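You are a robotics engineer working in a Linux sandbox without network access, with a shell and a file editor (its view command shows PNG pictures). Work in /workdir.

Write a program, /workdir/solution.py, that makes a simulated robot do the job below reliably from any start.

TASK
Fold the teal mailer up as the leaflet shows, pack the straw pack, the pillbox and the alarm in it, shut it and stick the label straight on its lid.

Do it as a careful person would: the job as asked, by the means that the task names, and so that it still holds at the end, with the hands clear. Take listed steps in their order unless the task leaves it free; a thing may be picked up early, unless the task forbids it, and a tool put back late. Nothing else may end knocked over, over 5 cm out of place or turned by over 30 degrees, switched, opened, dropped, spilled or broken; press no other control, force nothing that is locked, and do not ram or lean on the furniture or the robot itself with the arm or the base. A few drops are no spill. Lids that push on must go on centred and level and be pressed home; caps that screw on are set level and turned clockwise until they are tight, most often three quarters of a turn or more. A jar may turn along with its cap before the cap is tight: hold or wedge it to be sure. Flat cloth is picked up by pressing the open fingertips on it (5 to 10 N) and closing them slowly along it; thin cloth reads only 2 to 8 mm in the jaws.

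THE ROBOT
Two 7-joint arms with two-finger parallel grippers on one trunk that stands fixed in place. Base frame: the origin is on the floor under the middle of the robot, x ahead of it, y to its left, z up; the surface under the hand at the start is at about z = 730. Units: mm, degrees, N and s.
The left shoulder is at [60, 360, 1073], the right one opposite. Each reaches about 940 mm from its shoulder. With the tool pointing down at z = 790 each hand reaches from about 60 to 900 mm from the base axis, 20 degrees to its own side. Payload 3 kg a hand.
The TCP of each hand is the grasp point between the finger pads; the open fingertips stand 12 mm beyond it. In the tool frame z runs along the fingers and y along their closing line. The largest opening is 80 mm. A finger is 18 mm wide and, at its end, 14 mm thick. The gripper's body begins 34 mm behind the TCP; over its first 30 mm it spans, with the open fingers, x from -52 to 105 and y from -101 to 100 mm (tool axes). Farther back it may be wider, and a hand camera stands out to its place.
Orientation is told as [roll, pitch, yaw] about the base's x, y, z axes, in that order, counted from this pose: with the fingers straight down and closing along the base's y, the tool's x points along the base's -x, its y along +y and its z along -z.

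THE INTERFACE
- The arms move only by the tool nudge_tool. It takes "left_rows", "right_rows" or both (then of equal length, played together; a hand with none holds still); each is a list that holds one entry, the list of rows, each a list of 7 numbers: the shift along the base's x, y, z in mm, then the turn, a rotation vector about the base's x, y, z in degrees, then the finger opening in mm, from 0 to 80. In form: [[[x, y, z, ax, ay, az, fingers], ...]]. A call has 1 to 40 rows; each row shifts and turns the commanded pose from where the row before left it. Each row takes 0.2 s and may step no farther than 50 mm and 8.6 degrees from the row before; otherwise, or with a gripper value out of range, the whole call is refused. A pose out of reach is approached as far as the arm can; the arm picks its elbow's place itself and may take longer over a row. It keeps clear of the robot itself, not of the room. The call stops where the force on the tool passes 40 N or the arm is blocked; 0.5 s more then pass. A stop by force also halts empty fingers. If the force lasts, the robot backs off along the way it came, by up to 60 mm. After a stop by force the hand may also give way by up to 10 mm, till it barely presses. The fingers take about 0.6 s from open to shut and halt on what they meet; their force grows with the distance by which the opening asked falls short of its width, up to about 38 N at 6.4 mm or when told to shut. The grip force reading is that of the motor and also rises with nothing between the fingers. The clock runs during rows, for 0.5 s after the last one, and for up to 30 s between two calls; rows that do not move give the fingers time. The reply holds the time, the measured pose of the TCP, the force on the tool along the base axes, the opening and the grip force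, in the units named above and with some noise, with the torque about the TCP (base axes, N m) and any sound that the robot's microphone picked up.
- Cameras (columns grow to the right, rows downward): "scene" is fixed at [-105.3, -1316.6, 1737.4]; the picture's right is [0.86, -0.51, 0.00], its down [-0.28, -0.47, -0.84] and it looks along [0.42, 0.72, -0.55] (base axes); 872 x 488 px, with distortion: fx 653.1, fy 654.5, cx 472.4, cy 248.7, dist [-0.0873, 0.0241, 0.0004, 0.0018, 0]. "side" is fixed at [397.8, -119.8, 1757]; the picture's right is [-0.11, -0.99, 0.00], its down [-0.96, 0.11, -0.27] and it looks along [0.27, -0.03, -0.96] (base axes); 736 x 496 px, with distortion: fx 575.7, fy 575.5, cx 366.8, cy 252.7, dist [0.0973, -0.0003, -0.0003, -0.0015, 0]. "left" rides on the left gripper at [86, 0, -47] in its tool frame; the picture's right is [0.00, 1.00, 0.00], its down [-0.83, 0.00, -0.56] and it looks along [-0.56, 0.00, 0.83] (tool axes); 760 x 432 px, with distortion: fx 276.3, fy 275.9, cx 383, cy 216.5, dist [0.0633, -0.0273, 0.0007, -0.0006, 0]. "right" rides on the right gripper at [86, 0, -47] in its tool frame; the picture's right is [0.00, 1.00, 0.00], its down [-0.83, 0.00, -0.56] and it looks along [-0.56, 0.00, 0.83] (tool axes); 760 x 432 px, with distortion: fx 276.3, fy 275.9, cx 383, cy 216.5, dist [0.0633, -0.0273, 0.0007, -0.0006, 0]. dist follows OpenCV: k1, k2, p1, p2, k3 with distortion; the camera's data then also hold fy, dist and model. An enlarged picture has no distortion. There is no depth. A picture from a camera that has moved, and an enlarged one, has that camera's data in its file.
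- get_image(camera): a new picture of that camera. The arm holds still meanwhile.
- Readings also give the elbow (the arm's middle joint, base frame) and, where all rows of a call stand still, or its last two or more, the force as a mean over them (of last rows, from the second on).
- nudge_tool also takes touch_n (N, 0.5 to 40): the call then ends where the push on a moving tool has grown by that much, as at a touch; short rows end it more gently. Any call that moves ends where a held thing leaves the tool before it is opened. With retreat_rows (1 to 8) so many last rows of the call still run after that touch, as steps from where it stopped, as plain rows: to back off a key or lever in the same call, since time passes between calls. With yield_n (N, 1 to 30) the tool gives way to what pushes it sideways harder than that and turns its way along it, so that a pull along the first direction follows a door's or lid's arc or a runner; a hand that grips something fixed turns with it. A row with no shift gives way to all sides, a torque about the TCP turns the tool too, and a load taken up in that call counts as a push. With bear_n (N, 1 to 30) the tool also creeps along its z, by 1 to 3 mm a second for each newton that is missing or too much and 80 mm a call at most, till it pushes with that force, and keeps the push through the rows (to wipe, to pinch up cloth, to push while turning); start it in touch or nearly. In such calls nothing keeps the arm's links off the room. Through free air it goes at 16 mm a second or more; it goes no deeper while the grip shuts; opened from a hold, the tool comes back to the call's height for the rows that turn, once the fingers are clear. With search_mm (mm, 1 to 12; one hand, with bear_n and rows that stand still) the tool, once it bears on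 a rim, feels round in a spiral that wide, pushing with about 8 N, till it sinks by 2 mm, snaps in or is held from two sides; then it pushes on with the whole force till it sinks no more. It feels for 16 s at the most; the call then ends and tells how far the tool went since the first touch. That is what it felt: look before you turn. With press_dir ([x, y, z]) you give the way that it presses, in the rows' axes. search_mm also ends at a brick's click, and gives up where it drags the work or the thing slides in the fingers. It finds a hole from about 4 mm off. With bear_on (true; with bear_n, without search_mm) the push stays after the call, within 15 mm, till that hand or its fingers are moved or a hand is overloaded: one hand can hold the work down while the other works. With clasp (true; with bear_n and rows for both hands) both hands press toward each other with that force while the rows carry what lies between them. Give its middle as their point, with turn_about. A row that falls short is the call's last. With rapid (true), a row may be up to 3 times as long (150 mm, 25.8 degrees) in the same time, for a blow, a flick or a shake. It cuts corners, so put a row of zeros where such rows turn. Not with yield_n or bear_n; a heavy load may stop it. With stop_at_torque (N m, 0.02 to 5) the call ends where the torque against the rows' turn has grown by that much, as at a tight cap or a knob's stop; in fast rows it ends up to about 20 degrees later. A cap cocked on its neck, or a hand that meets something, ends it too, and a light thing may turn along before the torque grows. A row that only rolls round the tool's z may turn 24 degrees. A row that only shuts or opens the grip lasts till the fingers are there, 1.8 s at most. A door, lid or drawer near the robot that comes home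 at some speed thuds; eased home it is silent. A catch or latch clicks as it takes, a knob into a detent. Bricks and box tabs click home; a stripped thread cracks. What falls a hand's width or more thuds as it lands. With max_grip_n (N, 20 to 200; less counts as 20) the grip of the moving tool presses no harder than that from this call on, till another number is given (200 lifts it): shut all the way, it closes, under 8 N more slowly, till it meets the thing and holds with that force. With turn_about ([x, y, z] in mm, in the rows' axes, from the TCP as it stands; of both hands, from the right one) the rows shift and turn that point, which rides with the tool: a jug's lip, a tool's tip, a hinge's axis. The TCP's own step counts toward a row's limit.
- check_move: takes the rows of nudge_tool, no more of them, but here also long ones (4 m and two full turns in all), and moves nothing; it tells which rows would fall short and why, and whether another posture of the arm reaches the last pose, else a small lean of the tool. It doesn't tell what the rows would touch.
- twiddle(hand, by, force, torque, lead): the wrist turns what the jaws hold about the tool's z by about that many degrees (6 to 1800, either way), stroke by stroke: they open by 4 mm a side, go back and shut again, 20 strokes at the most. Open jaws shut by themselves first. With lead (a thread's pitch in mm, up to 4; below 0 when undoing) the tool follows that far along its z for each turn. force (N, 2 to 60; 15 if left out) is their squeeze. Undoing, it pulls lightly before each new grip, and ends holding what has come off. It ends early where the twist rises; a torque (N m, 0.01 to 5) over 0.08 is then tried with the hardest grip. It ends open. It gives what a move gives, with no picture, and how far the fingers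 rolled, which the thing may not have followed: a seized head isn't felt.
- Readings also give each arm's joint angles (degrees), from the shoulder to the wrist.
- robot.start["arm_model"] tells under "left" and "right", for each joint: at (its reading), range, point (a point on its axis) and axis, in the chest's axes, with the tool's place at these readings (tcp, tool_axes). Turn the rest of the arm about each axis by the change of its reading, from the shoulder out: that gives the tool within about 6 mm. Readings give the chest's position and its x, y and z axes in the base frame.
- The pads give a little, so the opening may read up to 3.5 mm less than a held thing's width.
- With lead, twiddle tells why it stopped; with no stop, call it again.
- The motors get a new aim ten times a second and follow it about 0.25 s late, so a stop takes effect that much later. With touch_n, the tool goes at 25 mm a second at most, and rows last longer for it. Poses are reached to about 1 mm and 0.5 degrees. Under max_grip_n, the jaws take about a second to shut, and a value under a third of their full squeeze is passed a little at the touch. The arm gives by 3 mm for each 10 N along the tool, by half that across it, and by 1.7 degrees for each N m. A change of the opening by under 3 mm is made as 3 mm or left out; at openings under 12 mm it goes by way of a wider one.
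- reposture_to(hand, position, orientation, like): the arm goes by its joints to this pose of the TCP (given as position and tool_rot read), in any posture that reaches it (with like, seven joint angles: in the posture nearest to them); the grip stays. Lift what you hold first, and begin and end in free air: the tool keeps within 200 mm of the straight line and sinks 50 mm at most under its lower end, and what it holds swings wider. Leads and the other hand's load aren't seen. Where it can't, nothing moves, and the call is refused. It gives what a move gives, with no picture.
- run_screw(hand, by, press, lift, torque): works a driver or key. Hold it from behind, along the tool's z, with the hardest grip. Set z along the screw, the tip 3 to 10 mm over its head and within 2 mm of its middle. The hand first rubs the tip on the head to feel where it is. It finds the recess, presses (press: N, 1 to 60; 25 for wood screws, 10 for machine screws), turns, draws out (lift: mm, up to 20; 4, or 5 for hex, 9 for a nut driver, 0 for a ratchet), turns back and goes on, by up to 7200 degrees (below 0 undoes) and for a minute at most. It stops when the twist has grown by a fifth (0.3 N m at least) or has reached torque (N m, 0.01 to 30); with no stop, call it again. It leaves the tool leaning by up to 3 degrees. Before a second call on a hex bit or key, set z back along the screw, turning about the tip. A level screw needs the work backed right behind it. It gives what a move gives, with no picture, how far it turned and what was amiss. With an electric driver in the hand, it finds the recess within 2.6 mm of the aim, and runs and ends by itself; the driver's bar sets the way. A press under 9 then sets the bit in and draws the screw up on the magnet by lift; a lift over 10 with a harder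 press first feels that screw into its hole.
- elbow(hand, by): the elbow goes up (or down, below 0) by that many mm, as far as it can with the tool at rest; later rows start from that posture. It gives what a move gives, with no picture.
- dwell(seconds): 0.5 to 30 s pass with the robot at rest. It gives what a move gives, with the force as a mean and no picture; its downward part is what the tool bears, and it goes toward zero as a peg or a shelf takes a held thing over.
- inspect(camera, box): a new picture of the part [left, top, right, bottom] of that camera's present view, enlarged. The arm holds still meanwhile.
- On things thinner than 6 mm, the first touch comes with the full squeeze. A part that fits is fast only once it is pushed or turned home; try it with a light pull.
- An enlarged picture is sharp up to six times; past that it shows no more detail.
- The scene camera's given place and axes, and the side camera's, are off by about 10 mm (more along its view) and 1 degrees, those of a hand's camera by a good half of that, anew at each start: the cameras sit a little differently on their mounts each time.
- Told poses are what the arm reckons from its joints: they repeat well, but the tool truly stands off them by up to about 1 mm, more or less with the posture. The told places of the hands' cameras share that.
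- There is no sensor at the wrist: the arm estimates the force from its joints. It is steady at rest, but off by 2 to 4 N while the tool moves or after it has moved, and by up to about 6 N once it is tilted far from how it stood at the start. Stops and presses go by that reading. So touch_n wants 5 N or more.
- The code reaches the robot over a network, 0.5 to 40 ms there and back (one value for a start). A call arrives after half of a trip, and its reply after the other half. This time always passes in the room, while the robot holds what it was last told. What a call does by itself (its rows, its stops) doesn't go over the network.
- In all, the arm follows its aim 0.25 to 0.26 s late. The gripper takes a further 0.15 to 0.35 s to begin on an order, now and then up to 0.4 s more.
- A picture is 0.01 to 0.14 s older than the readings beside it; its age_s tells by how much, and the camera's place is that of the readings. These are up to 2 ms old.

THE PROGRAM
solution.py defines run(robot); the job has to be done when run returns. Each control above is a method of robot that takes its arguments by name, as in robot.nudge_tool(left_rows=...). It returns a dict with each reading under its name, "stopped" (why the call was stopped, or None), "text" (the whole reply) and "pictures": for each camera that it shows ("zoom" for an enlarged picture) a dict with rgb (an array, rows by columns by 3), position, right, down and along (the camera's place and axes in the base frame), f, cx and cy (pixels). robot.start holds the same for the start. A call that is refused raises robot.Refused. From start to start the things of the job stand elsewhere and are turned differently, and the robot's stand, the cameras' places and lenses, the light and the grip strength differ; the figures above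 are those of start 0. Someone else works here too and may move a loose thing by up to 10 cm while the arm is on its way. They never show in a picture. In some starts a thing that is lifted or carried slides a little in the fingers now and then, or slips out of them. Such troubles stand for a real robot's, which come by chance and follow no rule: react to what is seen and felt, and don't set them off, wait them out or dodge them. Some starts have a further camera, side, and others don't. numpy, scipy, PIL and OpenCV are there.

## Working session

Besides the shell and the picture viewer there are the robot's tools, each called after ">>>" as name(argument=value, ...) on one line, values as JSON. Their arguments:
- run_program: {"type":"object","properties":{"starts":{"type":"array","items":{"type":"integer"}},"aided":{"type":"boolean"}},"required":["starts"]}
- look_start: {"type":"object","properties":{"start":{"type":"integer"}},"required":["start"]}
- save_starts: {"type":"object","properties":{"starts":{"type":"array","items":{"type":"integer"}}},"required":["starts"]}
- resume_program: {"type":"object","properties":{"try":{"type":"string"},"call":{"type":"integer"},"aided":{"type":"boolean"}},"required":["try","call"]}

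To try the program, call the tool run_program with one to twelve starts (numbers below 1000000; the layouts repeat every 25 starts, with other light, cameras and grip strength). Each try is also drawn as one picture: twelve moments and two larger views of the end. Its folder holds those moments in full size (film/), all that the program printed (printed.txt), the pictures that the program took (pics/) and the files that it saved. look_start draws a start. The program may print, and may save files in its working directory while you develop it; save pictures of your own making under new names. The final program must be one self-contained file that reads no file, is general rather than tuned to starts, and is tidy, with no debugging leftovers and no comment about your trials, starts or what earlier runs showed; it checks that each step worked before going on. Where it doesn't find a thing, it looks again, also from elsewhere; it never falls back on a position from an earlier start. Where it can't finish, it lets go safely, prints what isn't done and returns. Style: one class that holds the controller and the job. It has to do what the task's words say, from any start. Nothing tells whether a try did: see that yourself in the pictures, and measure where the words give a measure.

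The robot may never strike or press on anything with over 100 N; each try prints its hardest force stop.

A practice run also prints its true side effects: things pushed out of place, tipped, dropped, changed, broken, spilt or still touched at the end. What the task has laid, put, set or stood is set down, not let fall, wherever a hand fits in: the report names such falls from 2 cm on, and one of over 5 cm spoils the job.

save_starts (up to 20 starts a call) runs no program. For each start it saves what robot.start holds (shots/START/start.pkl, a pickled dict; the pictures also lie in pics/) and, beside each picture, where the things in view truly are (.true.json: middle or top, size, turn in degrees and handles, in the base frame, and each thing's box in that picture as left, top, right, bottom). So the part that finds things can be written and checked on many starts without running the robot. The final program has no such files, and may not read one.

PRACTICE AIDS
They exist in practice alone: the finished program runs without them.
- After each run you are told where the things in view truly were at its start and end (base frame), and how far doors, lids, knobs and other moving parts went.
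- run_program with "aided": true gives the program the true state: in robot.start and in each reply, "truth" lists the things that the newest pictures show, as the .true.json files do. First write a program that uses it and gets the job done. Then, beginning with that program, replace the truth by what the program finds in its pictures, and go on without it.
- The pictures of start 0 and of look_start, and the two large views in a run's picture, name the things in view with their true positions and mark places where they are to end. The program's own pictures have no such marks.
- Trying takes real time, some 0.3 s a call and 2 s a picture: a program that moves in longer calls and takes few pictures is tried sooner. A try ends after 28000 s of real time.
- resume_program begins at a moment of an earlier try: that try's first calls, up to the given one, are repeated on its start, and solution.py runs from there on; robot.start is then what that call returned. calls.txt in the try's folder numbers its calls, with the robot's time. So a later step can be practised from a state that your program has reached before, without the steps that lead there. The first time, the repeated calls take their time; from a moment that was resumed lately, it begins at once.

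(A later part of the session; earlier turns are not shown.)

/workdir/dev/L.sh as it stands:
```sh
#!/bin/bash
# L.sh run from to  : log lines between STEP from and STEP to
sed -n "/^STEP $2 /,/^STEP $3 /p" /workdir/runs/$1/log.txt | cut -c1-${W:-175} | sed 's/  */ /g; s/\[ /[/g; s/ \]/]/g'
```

```bash
cd /workdir; cat src/h_job.py
```

```text
    # ------------------------------------------------------------------------ the items

    def holds(self, width):
        return abs(self.reading['left_gripper_width'] + 1.5 - width) < 6

    def reach_for(self, name):
        """Brings the left hand close over an item, following it if it has been moved; gives the grip."""
        height = 120
        for _ in range(8):
            grip = self.best_grip(name)
            goal = posed(self.things[name], [grip[0]])[0]
            if height == 120:
                self.prepare('left', goal)
            self.travel('left', lifted(goal, height))
            seen = self.find_thing(name, [self.picture('left')], self.things[name])
            if seen is None or not self.off_mailer(seen):
                self.locate(name)
                height = 120
                continue
            steady = near(self.things[name], seen, 6, 5, 180)
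            self.things[name] = self.things[name] + offset_to(self.things[name], seen, 180)
            if steady and height == 40:
                return grip
            height = 40
        raise RuntimeError(f'the {name} could not be made out')

    def pick_up(self, name):
        for _ in range(4):
            grip, width, awkward = self.reach_for(name)
            goal = posed(self.things[name], [grip])[0]
            self.move({'left': [lifted(goal, 40), lifted(goal, 22)]}, 15)
            if not self.feel('left', [goal], touch_n=8):
                self.set_jaws('left', 0)
                self.feel('left', [lifted(self.aim['left'], 12)])
                if self.holds(width):
                    self.carrier, self.load = 'left', (name, grip, width)
                    return grip, width, awkward
                self.feel('left', [gripping(goal, 0)], touch_n=8)
                self.set_jaws('left', 80)
            self.shift('left', 60)
        raise RuntimeError(f'the {name} could not be gripped')

    def check_hold(self, width):
        if not self.holds(width):
            self.carrier = None
            raise RuntimeError('the item slipped out of the fingers')

    def release_at(self, goal, width):
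        self.check_hold(width)
        self.feel('left', [gripping(goal, 0)], touch_n=7)
        self.set_jaws('left', min(80, width + 8))
        self.carrier = None

    def set_down(self, name, place, grip, width):
        """Sets an item down at a place, or where it lay before if something is in the way there."""
        for spot in (place, self.things[name]):
            goal = posed(spot, [grip])[0]
            self.prepare('left', goal)
            self.travel('left', lifted(goal, 32, 0), 25)
            self.check_hold(width)
            if not self.feel('left', [lifted(goal, 7, 0)], touch_n=7):
                break
        self.release_at(goal, width)
        self.things[name] = spot
        self.shift('left', 60, 15)

    def put_back(self):
        """Sets an item that is still in the hand down where it was taken from."""
        if self.carrier == 'left':
            name, grip, width = self.load
            with suppress(RuntimeError):
                self.check_hold(width)
                self.set_down(name, self.things[name], grip, width)
            self.carrier = None

    def park(self, name, sweep):
        grip, width, _ = self.pick_up(name)
        self.set_down(name, self.parking_place(name, grip, sweep), grip, width)

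    def clear_way(self, sweep):
        """Moves the items that lie in a sweep out of it."""
        for name in sorted(self.in_way(sweep), key=lambda name: -self.things[name][1]):
            self.attempt(partial(self.park, name, sweep), {}, lambda: not self.interrupted)

    def pack(self, name):
        """Lays an item on what is in the mailer already."""
        grip, width, awkward = self.pick_up(name)
        if awkward > 10:
            self.set_down(name, self.parking_place(name, grip, self.lid_sweep(self.place)), grip, width)
            grip, width, _ = self.pick_up(name)
        corners = (block_corners(THINGS[name][0]) - grip[0]) @ grip[1]
        shift = -corners[:, 0].mean()
        goal = posed(self.place, packing_path(shift, width, self.stack)['bring'][0], -1)[0]
        self.prepare('left', goal)
        self.travel('left', goal, 25)
        self.check_hold(width)
        slide = self.find_held(name, [self.picture(hand) for hand in HANDS], 'left', corners)
        slid = slide[0] if slide is not None and abs(slide[0]) > 7 else 0
        path = packing_path(shift - slid, width, self.stack)
        self.strokes(-1, path, 'approach')
        self.release_at(posed(self.place, path['lower'][0], -1)[0], width)
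        self.strokes(-1, path, 'leave')

    def packed(self, name):
        """Whether an item shows on top of what was in the mailer; if so, it counts as packed."""
        (length, breadth, _, height), colours = THINGS[name][:2]
        if self.interrupted and self.search(name):
            return False
        corners = block_corners((min(length, 70), breadth - 8, self.stack + height))
        place, share = fit_solid(self.views, colours.replace(' black', ''),
                                 lambda place: placed(place, corners), self.place, (12, 12, 8))
        if share < 0.3 or self.off_mailer(place):
            return False
        self.stack += height
        del self.things[name]
        return True

    # ------------------------------------------------------------------------ moving the mailer

    def push_blank(self, goal):
        """Moves the flat blank toward a place between shut fingertips in two opposite corners."""
        way = between(self.place, goal)
        count, cage = self.cage_plan(way)
        if count < 2:
            raise RuntimeError('the hands cannot get at the blank')

        def tips(places, z, out=0):
            return {hand: [posed(place, [caging(*cage[hand], z, out)])[0] for place in places] for hand in HANDS}

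        way = way[:count]
        self.arrange(tips(way, 0))
        self.move(tips(way[:1], 80, 10))
        self.move(tips(way[:1], 16, 10), 25)
        self.move(tips(way[:1], 3, 10), 3)
        self.touch_table(*HANDS)
        self.move(tips(way[:1], 1.7, 10), 2)
        self.trim_heights()
        self.move(tips(way[:1], 1.3), 2, touch_n=15)
        for first in range(1, count, 5):
            self.trim_heights()
            self.move(tips(way[first:first + 5], 1.3), 5, 1.5, touch_n=15)
            self.place = way[first:first + 5][-1]
        self.move(tips(way[-1:], 2.5, 5), 3)

    def bring_blank(self):
        """Gets the flat blank to where its front wall overhangs the table."""
        for _ in range(8):
            route = self.blank_route()
            self.clear_way(self.whole_sweep(route))
            if near(self.place, self.wall_place, 12, 4) and self.overhang(self.place) > 22:
                return
            goal = route[-1] if near(self.place, route[1], 12, 4) else route[1]
            self.attempt(partial(self.push_blank, goal), {}, lambda: True)
        raise RuntimeError('the blank does not get to the edge of the table')

    def slide(self, goal):
        """Takes the mailer to a place by its front wall."""
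        way = between(self.place, goal)
        grip = clamp(0, 40, 0, 3)
        grips = {side: [posed(place, [grip], side)[0] for place in way] for side in SIDES}
        side = min(SIDES, key=lambda side: overreach(self.arms[SIDES[side]], grips[side] + [lifted(grips[side][0], 80)]))
        hand, other, start = SIDES[side], SIDES[-side], gripping(grips[side][0], 44)
        aside = self.rests(place=(goal[0], side * max(side * place[1] + 40 for place in way), -90))[other]
        self.arrange({hand: [self.over(start)] + grips[side], other: [aside] * (len(way) + 1)})
        self.move({hand: [self.over(start), lifted(start, 50)], other: [aside] * 2}, 30)
        self.move({hand: [start]}, 15)
        self.pinch(hand)
        self.move({hand: grips[side]}, 13, 3.1)
        self.place = way[-1]

    def keep_in_place(self):
        """Gets the mailer to where the present stage is done, and the items out of the way."""
        goal, sweep = self.lid_place, self.lid_sweep(self.lid_place)
        if min(self.fold[f'{side} outer wall'] for side in HANDS) < 90:
            goal = self.tray_place
            sweep += self.tray_sweep(goal) + sliding(TRAY_BOXES, self.place, goal)
        self.clear_way(sweep + sliding(TRAY_BOXES[1:], self.place, goal))
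        if not near(self.place, goal, 22, 7):
            self.attempt(partial(self.slide, goal), {}, lambda: near(self.place, goal, 15, 5))
        if self.fold['back wall'] < 76:
            self.attempt(self.right_back_wall, {'back wall': 84, 'lid': -5}, lambda: self.fold['back wall'] > 76)

    # ------------------------------------------------------------------------ folding

    def attempt(self, action, expected, done, tries=4):
        """Repeats an action till a look, in which some creases may have changed, shows it done."""
        for _ in range(tries):
            try:
                action()
                self.interrupted = False
            except RuntimeError as trouble:
                print(f'Interrupted: {trouble}')
                self.put_back()
                self.interrupted = True
            self.look(expected)
            if done():
                return
        raise RuntimeError(f'no success in {tries} tries')

    def box_attempt(self, action, expected, done):
        def in_place():
            self.keep_in_place()
            action()

        self.attempt(in_place, expected, done)

    def follow_path(self, side, path, hold_bend=SET_TIME):
        """The strokes of a path that come after its approach."""
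        for name in list(path)[1:]:
            self.strokes(side, path, name)
            if name == 'bend':
                self.wait(hold_bend)

    def crease(self, side, path, hold, hold_bend=SET_TIME):
        self.begin_holding(side, path, hold)
        self.follow_path(side, path, hold_bend)

    def make_room(self):
        self.choose_places()
        self.look()
        sweep = self.whole_sweep(self.blank_route())
        self.clear_way(sweep)
        for name in ITEMS:
            if self.best_grip(name)[2] > 10:
                self.attempt(partial(self.park, name, sweep), {}, lambda: not self.interrupted)

    def raise_front_wall(self):
        def action():
            if self.fold['front wall'] < 10:
                self.bring_blank()
            self.crease(-1, front_wall_path(), 'beside the floor')

        self.attempt(action, {'front wall': 85}, lambda: self.fold['front wall'] > 72)

    def raise_back_wall(self):
        def action():
            raising = back_raising(self.fold['back wall'], self.fold['back wall'] + self.fold['lid'])
            path, lowering = back_wall_path(raising), tilting(BACK_CLAMP, raising[:, 0], BACK_PIVOT)
            self.begin_clamping(-1, path, BACK_CLAMP, lowering[0], BACK_CLAMP)
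            self.work(1, lowering[::-1], 10)
            self.strokes(-1, path, 'enter')
            self.pinch('left')
            poses, speed, spin = path['rise']
            self.move({'left': posed(self.place, poses, -1), 'right': posed(self.place, lowering)}, speed, spin)
            for stroke in ('bend', 'right'):
                self.strokes(-1, path, stroke)
                self.wait(SET_TIME)
            self.strokes(-1, path, 'ease')
            self.unpinch('left')
            self.strokes(-1, path, 'leave')

        self.attempt(action, {'back wall': 84, 'lid': -12},
                     lambda: self.fold['back wall'] > 72 and self.fold['lid'] > -35)

    def bend_pinched(self, side, path, hold, seconds):
        self.begin_holding(side, path, hold)
        self.pinch(SIDES[side])
        self.strokes(side, path, 'bend')
        self.wait(seconds)
        self.strokes(side, path, 'ease')
        self.unpinch(SIDES[side])
        self.strokes(side, path, 'leave')

    def right_back_wall(self):
        side = 1 if self.fold['right outer wall'] > 10 else -1
        wall = self.fold['back wall']
        self.bend_pinched(side, righting_path(wall, wall + self.fold['lid']), 'outer wall', 2)

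    def fold_ear(self, side, end):
        def action():
            if end == 'back':
                path = back_ear_path(self.fold['back wall'], self.fold[ear])
                self.begin_holding(side, path, 'outer wall')
            else:
                path = front_ear_path()
                self.begin_clamping(side, path, EAR_CLAMP)
            self.follow_path(side, path)

        ear = f'{SIDES[side]} {end} ear'
        self.box_attempt(action, {ear: 90}, lambda: self.find_ear(ear) > 68)

    def roll(self, side):
        """Rolls a side over the ears, and pushes it down till its tab clicks into the floor."""
        hand, raised = SIDES[side], self.fold[f'{SIDES[side]} outer wall']
        path = roll_path(raised if raised > 25 else 0)
        if 'wedge' in path:
            grasp, second = clamp(forward=-1), self.fold[f'{SIDES[-side]} outer wall'] > 45
            raising = tilting(grasp, np.linspace(0, 8.5 if second else 6, 4), -94 if second else -215)
            self.begin_clamping(side, path, clamp(forward=6), raising[-1], grasp)
            self.work(-side, raising, 6, 3)
            self.strokes(side, path, 'wedge')
            self.work(-side, raising[::-1] + [lifted(grasp, -2.5)], 4, 3)
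            self.pinching[self.holder] = self.aim[self.holder]
            self.strokes(side, path, 'lift')
        else:
            self.begin_clamping(side, path, clamp(0, 68, 16))
        self.strokes(side, path, 'over')
        self.unpinch(self.holder)
        self.work(-side, [REST], 25)
        self.holder, self.clicked = None, False
        self.pinching[hand] = self.aim[hand]
        if 'down' in path:
            self.strokes(side, path, 'down')
        for _ in range(6):
            self.feel(hand, posed(self.place, path['pinch'][0], side), *path['pinch'][1:])
            if self.measured(hand)[2] > 27:
                raise RuntimeError('the inner wall does not come down')
            if self.measured(hand)[2] < 13:
                self.bear(hand, 29, 14)
                if not self.clicked:
                    self.feel(hand, [lifted(self.aim[hand], -2.4)], 0.4)
            if self.clicked:
                self.set_jaws(hand, 20)
                self.bear(hand, 30, 12)
                break
        self.set_jaws(hand, 30)
        del self.pinching[hand]
        self.strokes(side, path, 'leave')

    def roll_side(self, side):
        name = SIDES[side]
        done = {f'{name} {part}': 90.0 for part in ('outer wall', 'wall top', 'inner wall')}
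        self.clicked = False
        self.box_attempt(partial(self.roll, side), done,
                         lambda: self.clicked and self.fold[f'{name} outer wall'] > 78)
        done.update({f'{name} front ear': 90.0, f'{name} back ear': 90.0})
        self.fold.update(done)
        self.bent -= set(done)

    def fold_flap(self):
        def action():
            self.bend_pinched(-1, flap_path(self.fold['lid'], self.fold['tuck flap']), 'top of the front wall', SET_TIME)

        self.box_attempt(action, {'lid': -58, 'tuck flap': FLAP_REST},
                         lambda: self.fold['lid'] < -40 and self.fold['tuck flap'] > 50)

    def fold_wing(self, side):
        def action():
            self.begin_clamping(side, path, clamp(right=0))
            self.follow_path(side, path)

        path, wing = wing_path(), f'{SIDES[side]} lid wing'
        self.box_attempt(action, {wing: 92, 'lid': self.fold['lid']}, lambda: self.fold[wing] > 75)

    def pack_item(self, name):
        self.box_attempt(partial(self.pack, name), {}, partial(self.packed, name))

    def raise_lid(self):
        self.box_attempt(partial(self.crease, -1, lid_raising_path(), 'top of the side wall', 3),
                         {'lid': 0}, lambda: self.fold['lid'] > -25)

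    def press_lid(self, x, y, force, seconds=0):
        """Presses on the shut lid with the left fingertips."""
        touch = pose((-x, y, LID_TOP), tool(0), 0)
        self.travel('left', posed(self.place, [lifted(touch, 25)], -1)[0])
        self.press(-1, touch, force)
        if seconds:
            self.wait(seconds)
        self.work(-1, [lifted(touch, 10)], 3)

    def shut(self):
        if self.fold['lid'] < 70:
            path = closing_path()
            self.begin_holding(-1, path, 'top of the side wall')
            self.work(-1, *path['curl'], touch_n=15)
            with suppress(RuntimeError):
                self.work(-1, *path['home'], touch_n=15)
            self.bear('left', 12, 10)
            self.wait(3)
            self.shift('left', 10, 3)
            self.rest()
        self.press_lid(-30, -40, 14, SET_TIME)

    def is_shut(self):
        return self.fold['lid'] > 85 and self.fold['tuck flap'] > 80

    def shut_lid(self):
        self.attempt(self.shut, SHUT, self.is_shut)

    # ------------------------------------------------------------------------ the label

    def peel_label(self):
        """Takes the label by its tab, and carries it over the lid; gives how it lies in the jaws."""
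        path, laying = peeling_path(), posed(self.place, poses_of(laying_path()))
        for _ in range(4):
            self.travel('right', posed(self.things['label'], [pose((0, -40, 190), tool(0), 0)])[0])
            seen = self.find_thing('label', [self.picture('right')])
            if seen is None:
                self.locate('label')
                continue
            steady = near(self.things['label'], seen, 10, 6)
            self.things['label'] = seen
            if not steady:
                continue
            self.jump('right', posed(seen, poses_of(path)) + laying)
            for poses, speed, spin in path.values():
                self.move({'right': posed(seen, poses)}, speed, spin)
            self.carrier = 'right'
            watch = posed(self.place, [LABEL_WATCH, LABEL_PIN])
            watch.insert(0, lifted(watch[0], 80))
            self.arrange({'right': laying, 'left': watch + watch[-1:] * (len(laying) - 3)})
            self.move({'right': laying[:2], 'left': watch[:2]}, 20)
            slide = self.find_held('label', [self.picture('left')], 'right', LABEL_HELD)
            if slide is not None:
                return slide
            self.carrier = None
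            self.rest()
        raise RuntimeError('the label could not be peeled off')

    def lay_label(self):
        x, z, skew = self.peel_label()
        path = {name: ([(tcp - axes @ turn([0, -skew, 0]) @ [x, 0, z], axes @ turn([0, -skew, 0]), jaws)
                        for tcp, axes, jaws in poses], speed, spin)
                for name, (poses, speed, spin) in laying_path().items()}
        self.work(1, path['approach'][0][-1:], 10)
        self.strokes(1, path, 'lay')
        pin, watch = posed(self.place, [LABEL_PIN, LABEL_WATCH])
        self.move({'left': [lifted(pin, 14)]}, 25)
        self.move({'left': [lifted(pin, -1)]}, 2)
        self.bear('left', 10, keep=True)
        self.carrier = None
        self.strokes(1, path, 'release', 'leave', 'away')
        self.shift('left', 10, 3)
        self.move({'left': [watch]}, 25)

    def label_place(self):
        """The label's offset from where it belongs on the lid, or None if it does not show there."""
        goal = np.r_[placed(self.place, (LABEL_X, 0)), self.place[2]]
        corners = block_corners((*THINGS['label'][0][:2], LID_TOP + 1))
        place, share = fit_solid(self.views, 'white', lambda place: placed(place, corners), goal, (8, 8, 6))
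        return offset_to(goal, place) if share > 0.5 else None

    def stick_label(self):
        self.attempt(self.lay_label, SHUT, lambda: self.label_place() is not None, 2)

    def smooth_label(self):
        def action():
            for y in (28, 8, -12, -30):
                self.press_lid(LABEL_X, y, 9)
            self.press_lid(-30, -40, 14, 3)

        self.attempt(action, SHUT, lambda: not self.interrupted and self.is_shut())
        offset = self.label_place()
        if offset is None or not near((0, 0, 0), offset, 15, 6):
            raise RuntimeError('the label does not lie straight on the lid')

    # ------------------------------------------------------------------------ the job

    def steps(self):
        return [('find the things', self.survey),
                ('make room', self.make_room),
                ('raise the front wall', self.raise_front_wall),
                ('raise the back wall', self.raise_back_wall),
                *[(f'fold in the {name} {end} ear', partial(self.fold_ear, side, end))
                  for side, name in SIDES.items() for end in ('back', 'front')],
                *[(f'roll the {name} side over', partial(self.roll_side, side)) for side, name in SIDES.items()],
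                ('fold the tuck flap', self.fold_flap),
                *[(f'fold the {name} wing', partial(self.fold_wing, side)) for side, name in SIDES.items()],
                *[(f'pack the {name}', partial(self.pack_item, name)) for name in ITEMS],
                ('raise the lid', self.raise_lid),
                ('shut the lid', self.shut_lid),
                ('stick the label on', self.stick_label),
                ('smooth the label down', self.smooth_label)]

    def run(self):
        steps = self.steps()
        for number, (_, step) in enumerate(steps):
            try:
                step()
            except (RuntimeError, self.robot.Refused) as trouble:
                print(f'Gave up ({trouble}). Not done: {"; ".join(what for what, _ in steps[number:])}.')
                self.let_go()
                return
        print('The mailer is folded, packed, shut and labelled.')

    def let_go(self):
        """Leaves the hands open, empty and clear of everything, as far as they can still move."""
        self.settle(*HANDS)
        try:
            self.put_back()
            self.carrier = None
            if self.place is not None:
                self.rest()
        except (RuntimeError, self.robot.Refused) as trouble:
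            print(f'The hands could not be taken clear: {trouble}')


def run(robot):
    MailerJob(robot).run()
```

```bash
cd /workdir; cat src/e_move.py
```

```text
class MailerJob:
    """The controller of both arms, and the job that it does."""

    def __init__(self, robot):
        self.robot = robot
        self.reading = robot.start
        self.arms = {hand: arm_model(robot.start, hand) for hand in HANDS}
        self.aim = {hand: self.measured(hand) for hand in HANDS}
        self.holder = None              # the hand that holds the mailer in place
        self.carrier = None             # the hand that carries an item or the label
        self.load = None                # the item that was picked up last: name, grip and width
        self.pinching = {}              # the hands that have card in their fingers, and where they took it
        self.clicked = self.interrupted = False
        self.felt = {}                  # the height that each hand reads when it touches the table
        self.mounts = {hand: np.zeros(6) for hand in HANDS}
        self.gains = {}
        self.views = []                 # the newest views of the mailer
        self.place = None               # the mailer's x, y and yaw
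        self.fold = {name: 0.0 for name in PANELS if name != 'floor'}
        self.bent = set()               # the creases that are no longer known to be flat
        self.edge = self.left_edge = self.leaflet = None
        self.things = {}                # the places of the label and of the items still to be packed
        self.fixtures = None            # points on the leaflet and the feeder
        self.wall_place = self.tray_place = self.lid_place = None
        self.stack = CARD               # the height of what is packed

    # ------------------------------------------------------------------------ moving

    def measured(self, hand):
        axes = Rotation.from_euler('xyz', self.reading[f'{hand}_tool_rot'], degrees=True).as_matrix()
        jaws = float(np.clip(self.reading[f'{hand}_gripper_width'], 0, 80))
        return np.array(self.reading[f'{hand}_position'], float), axes @ TOOL_DOWN, jaws

    def joints(self, hand):
        return np.array(self.reading[f'{hand}_joint angles'], float)

    def settle(self, *hands):
        """Counts the next moves from where the hands are measured to be."""
        for hand in hands:
            self.aim[hand] = gripping(self.measured(hand), self.aim[hand][2])

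    def play(self, steps, **options):
        """Sends one call; gives the reason if it was stopped or fell short."""
        rows = {hand: [] for hand in steps[0]}
        for step in steps:
            for hand, (tcp, axes, jaws) in step.items():
                start, start_axes, _ = self.aim[hand]
                rows[hand].append([float(value) for value in (*tcp - start, *turn_between(start_axes, axes), jaws)])
            self.aim.update(step)
        self.reading = self.robot.nudge_tool(**{f'{hand}_rows': [rows[hand]] for hand in rows}, **options)
        self.clicked |= 'click' in self.reading['text']
        reason = self.reading['stopped'] or next((key for key in self.reading if 'out of reach' in key), None)
        if reason:
            self.settle(*rows)
        return reason

    def move(self, paths, speed=40, spin=8, **options):
        """Takes one or both hands along their paths; raises if something is in the way."""
        steps, resumed = divided(self.aim, paths, speed, spin), 0
        while steps:
            sent, steps = steps[:40], steps[40:]
            reason = self.play(sent, **options)
            if not reason:
                continue
            offsets = [max(np.linalg.norm(tcp - self.aim[hand][0])
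                           + 2 * np.linalg.norm(turn_between(axes, self.aim[hand][1]))
                           for hand, (tcp, axes, _) in step.items()) for step in sent]
            reached = int(np.argmin(offsets))
            if 'out of reach' in reason and offsets[-1] < 12:
                continue
            if resumed == 3 or not any(words in reason for words in ('near the other arm', 'left the tool')):
                raise RuntimeError(reason)
            resumed += 1
            steps = sent[min(reached + 1, len(sent) - 1):] + steps
            steps = divided(self.aim, {hand: [step[hand] for step in steps] for hand in paths}, speed + 1, 8.5)

    def feel(self, hand, poses, speed=4, spin=8, **options):
        """A short move that may well end early, at a touch; tells whether it did."""
        return bool(self.play(divided(self.aim, {hand: poses}, speed, spin), **options))

    def work(self, side, poses, speed=30, spin=8, **options):
        """Takes the hand of one side through poses in the mailer's frame."""
        self.move({SIDES[side]: posed(self.place, poses, side)}, speed, spin, **options)

    def strokes(self, side, path, *names):
        for name in names:
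            self.work(side, *path[name])

    def shift(self, hand, height, speed=25):
        self.move({hand: [lifted(self.aim[hand], height)]}, speed)

    def set_jaws(self, hand, jaws):
        self.move({hand: [gripping(self.aim[hand], jaws)] * 4})

    def wait(self, seconds):
        self.reading = self.robot.dwell(seconds=seconds)

    def bear(self, hand, force, rows=6, keep=False):
        """Presses straight down with a force, and keeps that up afterward if asked to."""
        for _ in range(3):
            stopped = self.play([{hand: self.aim[hand]}] * rows, bear_n=force, bear_on=keep,
                                press_dir=[0.0, 0.0, -1.0])
            self.settle(hand)
            if not stopped:
                self.aim[hand] = lifted(self.aim[hand], -GIVE * force)
                return

    def press(self, side, touch, force, keep=False):
        """Comes down to the pose in which the hand touches something, and presses on that."""
        self.work(side, [lifted(touch, 14)], 25)
        self.settle(SIDES[side])
        self.work(side, [lifted(touch, 4)], 4)
        self.feel(SIDES[side], posed(self.place, [lifted(touch, -2.2)], side), 1.3)
        self.bear(SIDES[side], force, keep=keep)

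    def touch_table(self, *hands):
        """Sets fingertips lightly on the table, and counts their heights from it as it is felt."""
        for _ in range(2):
            if not self.play(divided(self.aim, {hand: [tip_at(self.aim[hand], -2.6)] for hand in hands}, 0.7, 8)):
                break
        for hand in hands:
            felt = self.measured(hand)[0][2] - TABLE - TIP
            if felt > 1.7:
                raise RuntimeError('the fingertips came down on something')
            self.felt[hand] = felt if felt > -1.3 else 0.3          # nothing is felt beyond the table's edge
            self.aim[hand] = lifted(self.aim[hand], -self.felt[hand])

    def trim_heights(self):
        """Makes up for most of what the hands are measured to stand over or under their aims."""
        for hand in HANDS:
            error = self.measured(hand)[0][2] - self.felt[hand] - self.aim[hand][0][2]
            self.aim[hand] = lifted(self.aim[hand], 0.6 * error)

    def posture_costs(self, hand, postures, path):
        """Follows a path from each of some postures: what that costs, and the arm's balls on the way."""
        arm = self.arms[hand]
        passed = follow(arm, postures, path)
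        balls = arm_balls(arm, passed)
        points = np.vstack([self.fixtures[::3], mailer_points(self.place, self.fold, ('lid', 'tuck flap'))])
        forearm = balls[:, :, FOREARM]
        apart = cdist(forearm.reshape(-1, 3), points).min(1).reshape(forearm.shape[:3])
        clear = (np.minimum(apart, forearm[..., 2] - TABLE) - BALL_RADII[FOREARM]).min((0, 2))
        elbows = (balls[:, :, 0] - arm['points'][0]) * [1, -arm['sign'], 1]
        costs = (8 * shortfall(joint_room(arm, passed).min(0), 12) + 4 * shortfall(clear, 30)
                 + 3 * shortfall(passed[..., 5].min(0), 8) + 0.1 * np.abs(passed[..., 4]).max(0)
                 + 0.5 * shortfall(elbows[..., 1].min(0), -130) + 0.1 * shortfall(elbows[..., 2].min(0), 150)
                 + 0.05 * np.abs(passed[-1, :, 2]))
        return costs, balls

    def reposture(self, hand, goal, posture):
        """Goes to a pose by the joints; tells whether the arm found a way."""
        turned = Rotation.from_matrix(goal[1] @ TOOL_DOWN).as_euler('xyz', degrees=True)
        try:
            self.reading = self.robot.reposture_to(hand=hand, position=goal[0].tolist(),
                                                   orientation=turned.tolist(), like=posture.tolist())
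        except self.robot.Refused:
            return False
        self.settle(hand)
        return True

    def swing_elbow(self, hand, chain, now, best):
        goal, numbers = self.aim[hand], np.linspace(now, best, (abs(best - now) + 5) // 6 + 1)[1:]
        return all(self.reposture(hand, goal, chain[round(number)]) for number in numbers)

    def unwind(self, hand):
        """Stands the upper arm upright and turns it half round if the shoulder has wound itself up."""
        chain, now = elbow_swings(self.arms[hand], self.joints(hand))
        upright = np.abs(chain[:, 1]).argmin()
        swivel, tilt, twist, *rest = chain[upright]
        if abs(twist) > 100 and self.swing_elbow(hand, chain, now, upright):
            half = 180 * np.sign(twist)
            self.reposture(hand, self.aim[hand], np.r_[swivel + half, -tilt, twist - half, rest])

    def arrange(self, paths):
        """Swings the elbows to where both arms can follow their paths, clear of each other."""
        if not self.carrier:
            self.move({hand: [(np.maximum(tcp, [ELBOW_ROOM, -np.inf, 0]), axes, jaws)]
                       for hand, (tcp, axes, jaws) in self.aim.items()})
            for hand in HANDS:
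                self.unwind(hand)
        steps = divided(self.aim, paths, 60, 20)
        swings = [elbow_swings(self.arms[hand], self.joints(hand)) for hand in HANDS]
        costs, balls = [], []
        for hand, (chain, now) in zip(HANDS, swings):
            cost, passed = self.posture_costs(hand, chain, [step[hand] for step in steps])
            costs.append(cost + 4 * (np.arange(len(chain)) != now))
            balls.append(passed)
        gaps = np.min([arm_gap(left[:, None], right) for left, right in zip(*balls)], 0)
        total = crowding(gaps) + costs[0][:, None] + costs[1]
        for hand, (chain, now), best in zip(HANDS, swings, np.unravel_index(total.argmin(), total.shape)):
            self.swing_elbow(hand, chain, now, best)

    def jump(self, hand, path):
        """Goes by the joints to a path's first pose, in the posture that suits the path best."""
        arm, other = self.arms[hand], HANDS[hand == 'left']
        postures = postures_for(arm, *path[0][:2], self.joints(hand), 200)
        if len(postures):
            costs, balls = self.posture_costs(hand, postures, path)
            costs += crowding(arm_gap(balls, arm_balls(self.arms[other], self.joints(other))).min(0))
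            costs += 0.1 * np.abs(postures - self.joints(hand))[:, :5].sum(1)
            if any(self.reposture(hand, path[0], posture) for posture in postures[costs.argsort()[:24:4]]):
                return
        raise RuntimeError(f'the {hand} arm finds no way there')

    def over(self, start):
        """The pose straight above one, in which the hand is clear of all of the mailer."""
        return overhead(start, max(60, mailer_points(self.place, self.fold)[:, 2].max() - TABLE + 32))

    def way_out(self, hand, start):
        """The poses by which a hand rises clear of the mailer, drawing off toward its own side."""
        return [lifted(start, 45), moved(self.over(lifted(start, 45)), (0, -50 * self.arms[hand]['sign'], 0))]

    def begin(self, side, path, grasps):
        """From rest: brings the other hand over its grasp on the mailer, both arms well arranged."""
        worker, self.holder = SIDES[side], SIDES[-side]
        rest, poses = self.rests(rest=ASIDE)[worker], posed(self.place, poses_of(path), side)
        poses = [self.over(poses[0]), *poses, self.over(poses[-1]), rest]
        grasps = posed(self.place, grasps, -side)
        way_in = self.way_out(self.holder, lifted(grasps[0], 15))[::-1]
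        self.arrange({worker: [rest] * (len(grasps) + 2) + poses + [rest] * 2,
                      self.holder: way_in + grasps + grasps[-1:] * len(poses) + way_in[::-1]})
        self.move({worker: [rest] * 2, self.holder: way_in}, 35)

    def begin_holding(self, side, path, hold):
        """Holds the mailer down with the other hand, and brings this one to the start of its path."""
        touch, force = HOLDS[hold]
        self.begin(side, path, [touch])
        self.press(-side, touch, force, keep=True)
        self.approach(side, path)

    def begin_clamping(self, side, path, *grasps):
        """The same with the front wall in the other hand, which may go on to further poses later."""
        self.begin(side, path, [gripping(grasps[0], 44), *grasps])
        self.work(-side, [gripping(grasps[0], 44)], 15)
        self.pinch(self.holder)
        self.approach(side, path)

    def approach(self, side, path):
        poses, speed, spin = path['approach']
        self.move({SIDES[side]: [self.over(*posed(self.place, poses[:1], side))]}, 35)
        self.work(side, poses, speed, spin)

    def travel(self, hand, goal, speed=30):
        """Goes to a pose, no higher over the table than the mailer and the fixtures require."""
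        around = np.vstack([self.fixtures, mailer_points(self.place, self.fold)])
        for height in (45, 90, 135, 190, TRAVEL + 20):
            path = [overhead(self.aim[hand], height), overhead(goal, height)]
            passed = [step[hand] for step in divided({hand: path[0]}, {hand: path}, 20, 8)]
            ends = box_gap(LOADED_BOXES, [self.aim[hand], goal], around)
            if box_gap(LOADED_BOXES, passed, around) > min(18, ends - 2):
                break
        self.move({hand: path + [goal]}, speed)

    def way_round(self, hand, goal):
        """If a hand is or will be turned far: poses high up that turn it the way its wrist has room for."""
        ends = overhead(self.aim[hand]), overhead(goal)
        first, last = (heading(hand, axes) for _, axes, _ in ends)
        if max(abs(first), abs(last)) < 110:
            return []
        spot = np.r_[560, self.rests(rest=ASIDE)[hand][0][1:]]
        return min((winding(*ends, spot, last - first - full) for full in (0, 360 * np.sign(last - first))),
                   key=lambda way: self.posture_costs(hand, self.joints(hand)[None], way + [goal])[0][0])

    def prepare(self, hand, goal):
        """Gets an arm ready to travel to a pose: places its elbow, and turns its wrist if that goes far."""
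        way = self.way_round(hand, goal)
        if not self.carrier:
            path = way + [overhead(goal), goal]
            self.arrange({other: path if other == hand else [self.aim[other]] * len(path) for other in HANDS})
        self.move({hand: way}, 25)

    def rests(self, aside=0, place=None, rest=REST):
        """Where the hands wait and look from: either side of the mailer, or moved aside from there."""
        x, y, _ = self.place if place is None else place
        station = (np.clip(x, 440, 650) + aside, y, -90)
        return {hand: posed(station, [lifted(rest, abs(aside))], side)[0] for side, hand in SIDES.items()}

    def pinch(self, hand):
        self.set_jaws(hand, 0)
        self.pinching[hand] = self.aim[hand]

    def unpinch(self, hand):
        """Lets go of the card; the hand that holds the mailer sets that down first."""
        if hand in self.pinching:
            taken = self.pinching.pop(hand)
            if hand == self.holder:
                self.feel(hand, [taken], 6, 3)
            self.set_jaws(hand, min(80, self.measured(hand)[2] + 33))
            self.move({hand: [withdrawn(self.aim[hand], 45)]}, 15)

    def rise(self):
        """Takes both hands up clear of the mailer, the one that holds that last."""
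        for hand in sorted(HANDS, key=lambda hand: hand == self.holder):
            self.unpinch(hand)
            if hand == self.holder:
                self.move({hand: self.way_out(hand, self.aim[hand])}, 30)
            elif self.over(self.aim[hand])[0][2] > self.aim[hand][0][2] + 20:
                self.move({hand: [self.over(self.aim[hand])]}, 30)
            if self.holder not in (None, hand):
                self.move({hand: [self.rests(rest=ASIDE)[hand]]})
        self.holder = None

    def rest(self, aside=0):
        """Brings the hands to where they wait; draws them apart if they are in each other's way."""
        for _ in range(4):
            with suppress(RuntimeError):
                self.rise()
                for hand, rest in self.rests(aside).items():
                    self.move({hand: self.way_round(hand, rest)}, 25)
                self.move({hand: [gripping(rest, 0 if hand == self.carrier else 80)]
                           for hand, rest in self.rests(aside).items()})
                self.settle(*HANDS)
                return
            for hand in sorted(HANDS, key=lambda hand: hand == self.holder):
                self.feel(hand, [moved(self.aim[hand], (0, -45 * self.arms[hand]['sign'], 40))], 12)
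        raise RuntimeError('the hands cannot be drawn back')
```

```bash
cd /workdir; W=200 dev/L.sh 079_start10 18 19; cat runs/079_start10/printed.txt | tail -20; ls runs/079_start10 runs/079_start10/film
```

```text
STEP 18 stick the label on call 560 t 1175.5
 find label 1 [814.8 -350.2 -68.5] err [-0.2 0.8 0.5]
 held label None (array([0.7, 2.3, 40.7]), array([0. , 2.3, 30.6]), -91.0, 43)
 find label 1 [480.2 -332. 88.] err [-298.8 38. 156.]
 find label 1 None err None
 find label 4 None err None
 find label 4 None err None
 INTERRUPTED the label is not in sight ['lay_label:2161', 'peel_label:2139', 'locate:1576']
 at c591 [0.5 -0.2 0.2] riw 86 
 look c594 t1242 [500.3 57.1 -90.8] err [0.1 -0.3 0.2] share 0.89 fw 90/89 bw 90/91 *l 89/92 *tf 92/88 riw 90/86 rlw 96/93 llw 95/93 cpu 1
 label None (array([165.6, -37. , 217.]), np.float64(0.7982326248557285), 89, [905.0, 990.0])
 find label 1 None err None
 SOUND call 600 heard: thud
 find label 4 None err None
 find label 4 None err None
 INTERRUPTED the label is not in sight ['lay_label:2161', 'peel_label:2139', 'locate:1576']
 at c613 [0.1 -0.3 0.2] riw 86 
 look c616 t1276 [500.3 57. -90.8] err [-0. -0.3 0.2] share 0.93 fw 90/89 bw 90/91 *l 128/92 *tf 88/88 riw 90/86 rlw 97/93 llw 93/93 cpu 1
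 label None (array([-50. , -142.1, -730.]), np.float64(40.83403850919217), 0, [0.0, 1.0])
FAILED stick the label on RuntimeError('no success in 2 tries')
END call 617 t 1277.6 real 1551
Interrupted: the alarm could not be made out
Interrupted: the label is not in sight
Interrupted: the label is not in sight
Gave up (no success in 2 tries). Not done: stick the label on; smooth the label down.
runs/079_start10:
calls.txt
film
film.png
log.txt
pics
printed.txt
solution.py
state_00.pkl
state_01.pkl
state_02.pkl
state_03.pkl
state_04.pkl
state_05.pkl
state_06.pkl
state_07.pkl
state_08.pkl
state_09.pkl
state_10.pkl
state_11.pkl
state_12.pkl
state_13.pkl
state_14.pkl
state_15.pkl
state_16.pkl
state_17.pkl
state_18.pkl
views.pkl

runs/079_start10/film:
00_0s.png
01_67s.png
02_109s.png
03_159s.png
04_223s.png
05_317s.png
06_400s.png
07_552s.png
08_764s.png
09_943s.png
10_1103s.png
11_1278s.png
```

```bash
cd /workdir; cat src/f_see.py
```

```text
    # ------------------------------------------------------------------------ seeing

    def picture(self, hand):
        """A new view from a hand's camera, its colours balanced on the table's."""
        shot = self.robot.get_image(camera=hand)['pictures'][hand]
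        rgb = shot['rgb'].astype(np.float32)
        if hand not in self.gains:
            card = (rgb[..., 1] - rgb[..., 0] > 0.2 * (rgb[..., 1] + rgb[..., 0] + 10)).astype(np.uint8)
            card = cv2.morphologyEx(card, cv2.MORPH_OPEN, np.ones((21, 21)))
            around = cv2.dilate(card, np.ones((35, 35))) > cv2.dilate(card, np.ones((13, 13)))
            if around.sum() > 2000:
                colour = np.median(rgb[around], 0)
                self.gains[hand] = (COLOURS['table'] / colour).astype(np.float32)
        rgb *= self.gains.get(hand, 1)
        green = rgb[..., 1] - rgb[..., 0]
        teal = cv2.GaussianBlur(green - 0.14 * (rgb[..., 1] + rgb[..., 0]), (0, 0), 0.8) > 1.5
        view = {'hand': hand, 'rgb': rgb, 'green': green, 'teal': teal.astype(np.uint8),
                'colours': name_colours(rgb), 'free': np.ones(teal.shape, np.uint8),
                'told eye': np.array(shot['position']),
                'told axes': np.array([shot['right'], shot['down'], shot['along']]),
                'focal': np.array([shot['f'], shot.get('fy', shot['f'])]),
                'centre': np.array([shot['cx'], shot['cy']]), 'dist': shot.get('dist', np.zeros(5))}
        view = aim_view(view, self.mounts[hand])
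        hide(view, self.robot_solids(hand) + ([] if self.leaflet is None else [placed(self.leaflet, LEAFLET)]))
        return view

    def robot_solids(self, viewer):
        """The parts of the robot that may show in the picture from a hand."""
        solids = []
        for hand in HANDS:
            tcp, axes, jaws = self.measured(hand)
            parts = [finger_corners(jaws, 1), finger_corners(jaws, -1)]
            if hand != viewer:
                parts += [np.where(CUBE > 0, high, low) for low, high in HAND_BOXES[1:]]
                corners = np.vstack([np.eye(3), -np.eye(3), 0.58 * CUBE])
                balls = arm_balls(self.arms[hand], self.joints(hand))
                solids += [ball + 1.2 * radius * corners for ball, radius in zip(balls, BALL_RADII)]
            solids += [tcp + part @ axes.T for part in parts]
        return solids

    def search_mailer(self, views, places, hinges):
        """Roughly fits the place, from several guesses, and some hinges to the teal in the views."""
        votes = [cv2.resize((2.0 * view['teal'] - 1).astype(np.float32) * view['free'], None,
                            fx=0.5, fy=0.5, interpolation=cv2.INTER_AREA) for view in views]
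        expected = np.array([self.fold[name] for name in hinges])

        def score(values):
            frames = panel_frames(values[:3], {**self.fold, **dict(zip(hinges, values[3:]))})
            teal = sum(overlap(vote, [project(view, face) for face in mailer_faces(view, frames)], 0.5)
                       for view, vote in zip(views, votes))
            return teal - 0.5 * np.abs(values[3:] - expected).sum()

        found = [climb(lambda place: score(np.r_[place, expected]), place, (16, 16, 8), 1)
                 for place in places]
        values = np.r_[max(found, key=lambda pair: pair[1])[0], expected]
        for _ in range(2):
            for name, move in zip(hinges, np.eye(len(values))[3:]):
                angles = (values @ move, *range(-105 if name == 'lid' else 0, 136, 15))
                values = max((values + move * (angle - values @ move) for angle in angles), key=score)
            values, _ = climb(score, values, [4, 4, 2] + [8] * len(hinges), 1)
        self.place = values[:3]
        self.fold.update(zip(hinges, values[3:]))

    def fit_mailer(self, views, calibrate=False):
        """Fits the model's outline to the views; gives the share of it that they bear out."""
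        hinges = sorted(self.bent)
        prior = np.r_[self.place, [self.fold[name] for name in hinges]]
        spread = np.r_[20, 20, 10, np.full(len(hinges), 4.0)]
        values = prior.copy()
        if calibrate:
            values = np.r_[values, self.mounts['left'], self.mounts['right']]
            prior, spread = np.r_[prior, np.zeros(12)], np.r_[spread, np.tile([0.7, 0.7, 0.7, 5, 5, 11], 2)]

        def state(values):
            mounts = dict(zip(HANDS, values[-12:].reshape(2, 6))) if calibrate else self.mounts
            frames = panel_frames(values[:3], {**self.fold, **dict(zip(hinges, values[3:]))})
            return mounts, frames, [aim_view(view, mounts[view['hand']]) for view in views]

        def misses(values):
            _, frames, aimed = state(values)
            return np.concatenate([np.zeros(0)] + [
                np.sum((project(view, points @ frames[name][1].T + frames[name][0]) - seen) * normals, 1)
                for view, (found, _) in zip(aimed, edges) for name, points, normals, seen in found])

        for reach in (16, 12, 8, 8, 5, 3, 3, 3) if calibrate else (8, 5, 3, 3, 3):
            _, frames, aimed = state(values)
            edges = [mailer_edges(view, frames, reach) for view in aimed]
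            values, miss, doubt = refine(misses, values, prior, spread, reach * 0.6)
        self.mounts = state(values)[0]
        self.place = np.r_[values[:2], wrap(values[2])]
        self.fold.update(zip(hinges, values[3:]))
        self.doubt = doubt[:3]
        self.rms = np.median(np.abs(miss))
        return (np.abs(miss) < 1.5).sum() / max(80, sum(expected for _, expected in edges))

    def plan_view(self, views, z, maps):
        """The maps of the views, laid on a level plane over PLAN and averaged; NaN where unseen."""
        total, weight = 0, 0
        for view, image in zip(views, maps):
            pixels = project(view, np.dstack([PLAN, np.full(PLAN.shape[:2], z)]))
            free = sample(view['free'].astype(np.float32), pixels) > 0.99
            total, weight = total + sample(image.astype(np.float32), pixels) * free, weight + free
        return np.where(weight > 0, total / np.maximum(weight, 1), np.nan)

    def find_blank(self, views):
        """Finds the flat blank anywhere on the table."""
        teal = (self.plan_view(views, TABLE, [view['teal'] for view in views]) > 0.5).astype(np.uint8)
        depth = cv2.distanceTransform(cv2.morphologyEx(teal, cv2.MORPH_CLOSE, np.ones((3, 3))), cv2.DIST_L2, 5)
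        middle = PLAN[np.unravel_index(depth.argmax(), depth.shape)]
        self.search_mailer(views, [(*placed((*middle, yaw), (0, -20)), yaw) for yaw in range(0, 360, 30)], [])

    def find_edges(self, views):
        """The x of the table's near edge and the y of its left one, or None: the floor is greyer."""
        def last_rise(strip):
            levels = np.ma.median(np.ma.masked_invalid(strip), 1).filled(np.nan)
            levels[np.isfinite(strip).sum(1) < 15] = np.nan
            rises = np.nan_to_num(np.convolve(levels, [1, 1, 1, 1, 0, -1, -1, -1, -1], 'valid') / 4)
            peaks = np.flatnonzero((rises > 0.055) & (rises == cv2.dilate(rises, np.ones(11)).ravel()))
            return (peaks[-1] + 4) * PLAN_STEP if len(peaks) else None

        warmths = [np.log((view['rgb'][..., 0] + 5) / (view['rgb'][..., 2] + 5)) for view in views]
        bare = [{**view, 'free': view['free'] * cv2.erode(np.uint8(warmth > 0.05), np.ones((5, 5)))}
                for view, warmth in zip(views, warmths)]
        warmth = self.plan_view(bare, TABLE, warmths)
        xs, ys = PLAN[:, 0, 0], PLAN[0, :, 1]
        front = last_rise(warmth[xs < 560][:, np.abs(ys) < 400])
        if front is None:
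            return None, None
        left = last_rise(warmth[np.abs(xs - xs[0] - front - 190) < 170][:, ys > 300].T[::-1])
        return xs[0] + front, left and ys[-1] - left

    def find_leaflet(self, views):
        """The leaflet stands at the back: white and teal, with bare table before it and beside it."""
        votes = [colour_votes(view, 'white teal green', 'grey black') for view in views]
        bare = [colour_votes(view, 'table', 'teal') for view in views]
        before = at_height(rectangle(440, 24) - (0, 14), 0)

        def score(place):
            if not 400 < place[0] - self.edge < 580:
                return -np.inf
            return (covered(views, votes, placed(place, LEAFLET * [1, 0.3, 0.3]))
                    + covered(views, bare, placed(place, before)))

        return max((climb(score, (self.edge + 490, y, -90), (32, 32, 8), 3) for y in (-200, 0, 200)),
                   key=lambda found: found[1])[0]

    def find_thing(self, name, views, about=None):
        """The place of an item or of the label, anywhere or about a place; None if it doesn't show."""
        size, colours, marks, surround = THINGS[name]
        own, marked, around, table = (
            np.nan_to_num(self.plan_view(views, TABLE + size[3], [coloured(view, names) for view in views]))
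            for names in (colours, marks, surround, 'table teal'))
        on_table = (cv2.blur(table, (75, 75)) > 0.15) & (PLAN[..., 0] > self.edge)
        if about is not None:
            on_table &= np.linalg.norm(PLAN - about[:2], axis=-1) < 130
        best, place = 0.25, None
        for yaw in range(0, 180, 15):
            inner = plan_patch(*size[:2], yaw)
            ring = plan_patch(size[0] + 44, size[1] + 44, yaw) - plan_patch(size[0] + 14, size[1] + 14, yaw)
            score = cv2.filter2D(own, -1, inner / inner.sum()) * cv2.filter2D(around, -1, ring / ring.sum())
            score *= on_table & (cv2.filter2D(marked, -1, inner / inner.sum()) > 0.06)
            if score.max() > best:
                best, place = score.max(), (*PLAN[np.unravel_index(score.argmax(), score.shape)], yaw)
        if place is None:
            return None
        place, _ = fit_solid(views, colours, lambda place: placed(place, block_corners(size)), place, (8, 8, 8))
        if name != 'label':
            return place
        dark, turned = max((filled(views, f'{surround} white',
                                   placed(feeder_of(place - [0, 0, turned]), block_corners(FEEDER))), turned)
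                           for turned in (0, 180))
        return place - [0, 0, turned] if dark > 0.6 else None

    def find_held(self, name, views, hand, corners):
        """How far a thing in the jaws has slid along the tool's x and z and turned about its y."""
        tcp, axes, _ = self.measured(hand)

        def corners_at(slide):
            return tcp + (corners @ turn([0, slide[2], 0]).T + [slide[0], 0, slide[1]]) @ axes.T

        slide, share = fit_solid(views, THINGS[name][1], corners_at, (0, 0, 0), (6, 3, 4))
        return slide if share > 0.42 else None

    def find_ear(self, ear):
        """The angle of an ear, by its brown top edge in the newest view from its side."""
        view = next(view for view in self.views if ear.startswith(view['hand']))
        brown = cv2.GaussianBlur(np.clip(view['rgb'][..., 0] / (view['rgb'][..., 1] + 5), 0, 0.9), (0, 0), 0.7)
        panel = PANELS[ear]
        top = panel['normals'][:, 1] * np.sign(panel['rim'][:, 1]) > 0.5
        points, beyond = at_height(panel['rim'][top], HALF), at_height(panel['normals'][top], 0)

        def score(angle):
            shift, axes = panel_frames(self.place, {**self.fold, ear: angle})[ear]
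            pixels, normals = unit_normals(view, points @ axes.T + shift, np.cross(UP, beyond) @ axes.T, beyond @ axes.T)
            across = sample(brown, pixels[:, None] + np.arange(-6, 7)[:, None] * normals[:, None])
            ridges = across[:, 4:-4] - np.maximum(across[:, :-8], across[:, 8:])
            return np.maximum(ridges, 0).mean(0).max()

        angle = max(range(20, 141, 4), key=score)
        self.bent.discard(ear)
        self.fold[ear] = angle if score(angle) > 0.06 else min(self.fold[ear], 0.0)
        return self.fold[ear]

    def overview(self, x):
        """Four views from high over the table."""
        self.move({hand: [overhead(self.aim[hand], 400)] for hand in HANDS})
        views = []
        for lean in (22, -3):
            self.move({hand: [pose((x, -200 * side, TABLE + 400), tool(180, lean, 0), 0)]
                       for side, hand in SIDES.items()})
            views += [self.picture(hand) for hand in HANDS]
        return views

    def survey(self):
        """Finds the table's edges, the leaflet, the blank and the things; calibrates on the blank."""
        for x in (430, 500, 380):
            views = self.overview(x)
            self.edge, _ = self.find_edges(views)
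            if self.edge is None:
                continue
            self.leaflet = self.find_leaflet(views)
            for view in views:
                hide(view, [placed(self.leaflet, LEAFLET)])
            self.find_blank(views)
            middle = placed(self.place, (0, 78))
            for over in (pose((130, 0, TRAVEL), tool(0), 0), pose((160, -30, TRAVEL), tool(45, 10, -135), 0)):
                self.move({hand: posed((min(middle[0], 680), middle[1], -90), [over], side)
                           for side, hand in SIDES.items()})
                views += [self.picture(hand) for hand in HANDS]
            if self.fit_mailer(views, calibrate=True) < 0.5:
                self.mounts = {hand: np.zeros(6) for hand in HANDS}
                continue
            views = [aim_view(view, self.mounts[view['hand']]) for view in views]
            self.edge, self.left_edge = self.find_edges(views[:4])
            self.things = {name: self.find_thing(name, views) for name in THINGS}
            if self.edge is not None and all(place is not None for place in self.things.values()):
                self.left_edge = self.left_edge or max(self.item_points(name)[:, 1].max() for name in ITEMS) + 30
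                self.leaflet = self.find_leaflet(views)
                self.fixtures = np.vstack([leaflet_points(self.leaflet),
                                           block_points(feeder_of(self.things['label']), FEEDER)])
                return
        raise RuntimeError('not everything was found')

    def search(self, name):
        """Looks all over the table for a thing that is no longer where it was; tells whether it shows."""
        self.rest()
        for x in (430, 520):
            place = self.find_thing(name, self.overview(x))
            found = place is not None and self.off_mailer(place)
            if found:
                self.things[name] = place
                break
        self.rest()
        return found

    def locate(self, name):
        if not self.search(name):
            raise RuntimeError(f'the {name} is not in sight')

    def look(self, expected=()):
        """From rest: finds the mailer, the angles of some creases whatever they are, and moved items."""
        self.fold.update(expected)
        self.bent.update(expected)
        place, fold = self.place, dict(self.fold)
        for aside in (0, 70, -40):
            self.rest(aside)
            views = [self.picture(hand) for hand in HANDS]
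            guesses = [place] + [place + (*70 * np.array(cos_sin(way)), 0) for way in range(0, 360, 60) if aside]
            self.search_mailer(views, guesses, list(expected))
            if self.fit_mailer(views) > 0.45:
                break
            self.place, self.fold = place, dict(fold)
        else:
            raise RuntimeError('the mailer does not look as it should')
        for name in self.loose_items():
            if filled(views, 'table', placed(self.things[name], block_corners(THINGS[name][0]))) > 0.6:
                seen = self.find_thing(name, views, self.things[name])
                if seen is not None and self.off_mailer(seen):
                    self.things[name] = seen
        self.views = views

    def loose_items(self):
        return [name for name in ITEMS if name in self.things]

    def off_mailer(self, place):
        """Whether a place lies outside the walls, as far as these stand."""
        return (self.fold['back wall'] < 45
                or distance_outside(placed(self.place, rectangle(190, 110)), [place[:2]])[0] > 0)
```

```bash
cd /workdir; sed -n '558,620p' runs/079_start10/calls.txt | cut -c1-200; ls runs/079_start10/pics | tail -32
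```

```text
558 1175.5 s nudge_tool
559 1175.5 s get_image
560 1175.8 s get_image
561 1180.1 s nudge_tool
562 1180.1 s get_image
563 1183.8 s reposture_to
564 1185.5 s nudge_tool
565 1187.8 s nudge_tool
566 1190.1 s nudge_tool
567 1196.4 s nudge_tool
568 1203.4 s nudge_tool
569 1203.4 s get_image
570 1206.7 s nudge_tool
571 1210.2 s nudge_tool
572 1210.2 s get_image
573 1216.9 s nudge_tool
574 1216.9 s get_image
575 1225.6 s nudge_tool
576 1226.8 s nudge_tool
577 1228.1 s nudge_tool
578 1231.2 s nudge_tool
579 1231.2 s get_image
580 1231.5 s get_image
581 1233.0 s nudge_tool
582 1233.0 s get_image
583 1233.2 s get_image
584 1234.6 s nudge_tool
585 1235.9 s nudge_tool
586 1236.0 s get_image
587 1236.1 s get_image
588 1237.7 s nudge_tool
589 1237.7 s get_image
590 1237.9 s get_image
591 1241.5 s nudge_tool
592 1242.2 s nudge_tool
593 1242.2 s get_image
594 1242.4 s get_image
595 1249.2 s nudge_tool
596 1249.2 s get_image
597 1257.8 s nudge_tool
598 1259.1 s nudge_tool
599 1260.4 s nudge_tool
600 1263.3 s nudge_tool
601 1263.3 s get_image
602 1263.5 s get_image
603 1265.1 s nudge_tool
604 1265.1 s get_image
605 1265.3 s get_image
606 1266.8 s nudge_tool
607 1268.9 s nudge_tool
608 1268.9 s get_image
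609 1269.1 s get_image
610 1271.3 s nudge_tool
611 1271.3 s get_image
612 1271.5 s get_image
613 1275.0 s nudge_tool
614 1275.8 s nudge_tool
615 1275.8 s get_image
616 1276.0 s get_image
617 1277.6 s nudge_tool
642_right.json
642_right.png
644_left.json
644_left.png
645_right.json
645_right.png
648_left.json
648_left.png
649_right.json
649_right.png
651_right.json
651_right.png
656_left.json
656_left.png
657_right.json
657_right.png
659_left.json
659_left.png
660_right.json
660_right.png
663_left.json
663_left.png
664_right.json
664_right.png
666_left.json
666_left.png
667_right.json
667_right.png
670_left.json
670_left.png
671_right.json
671_right.png
```

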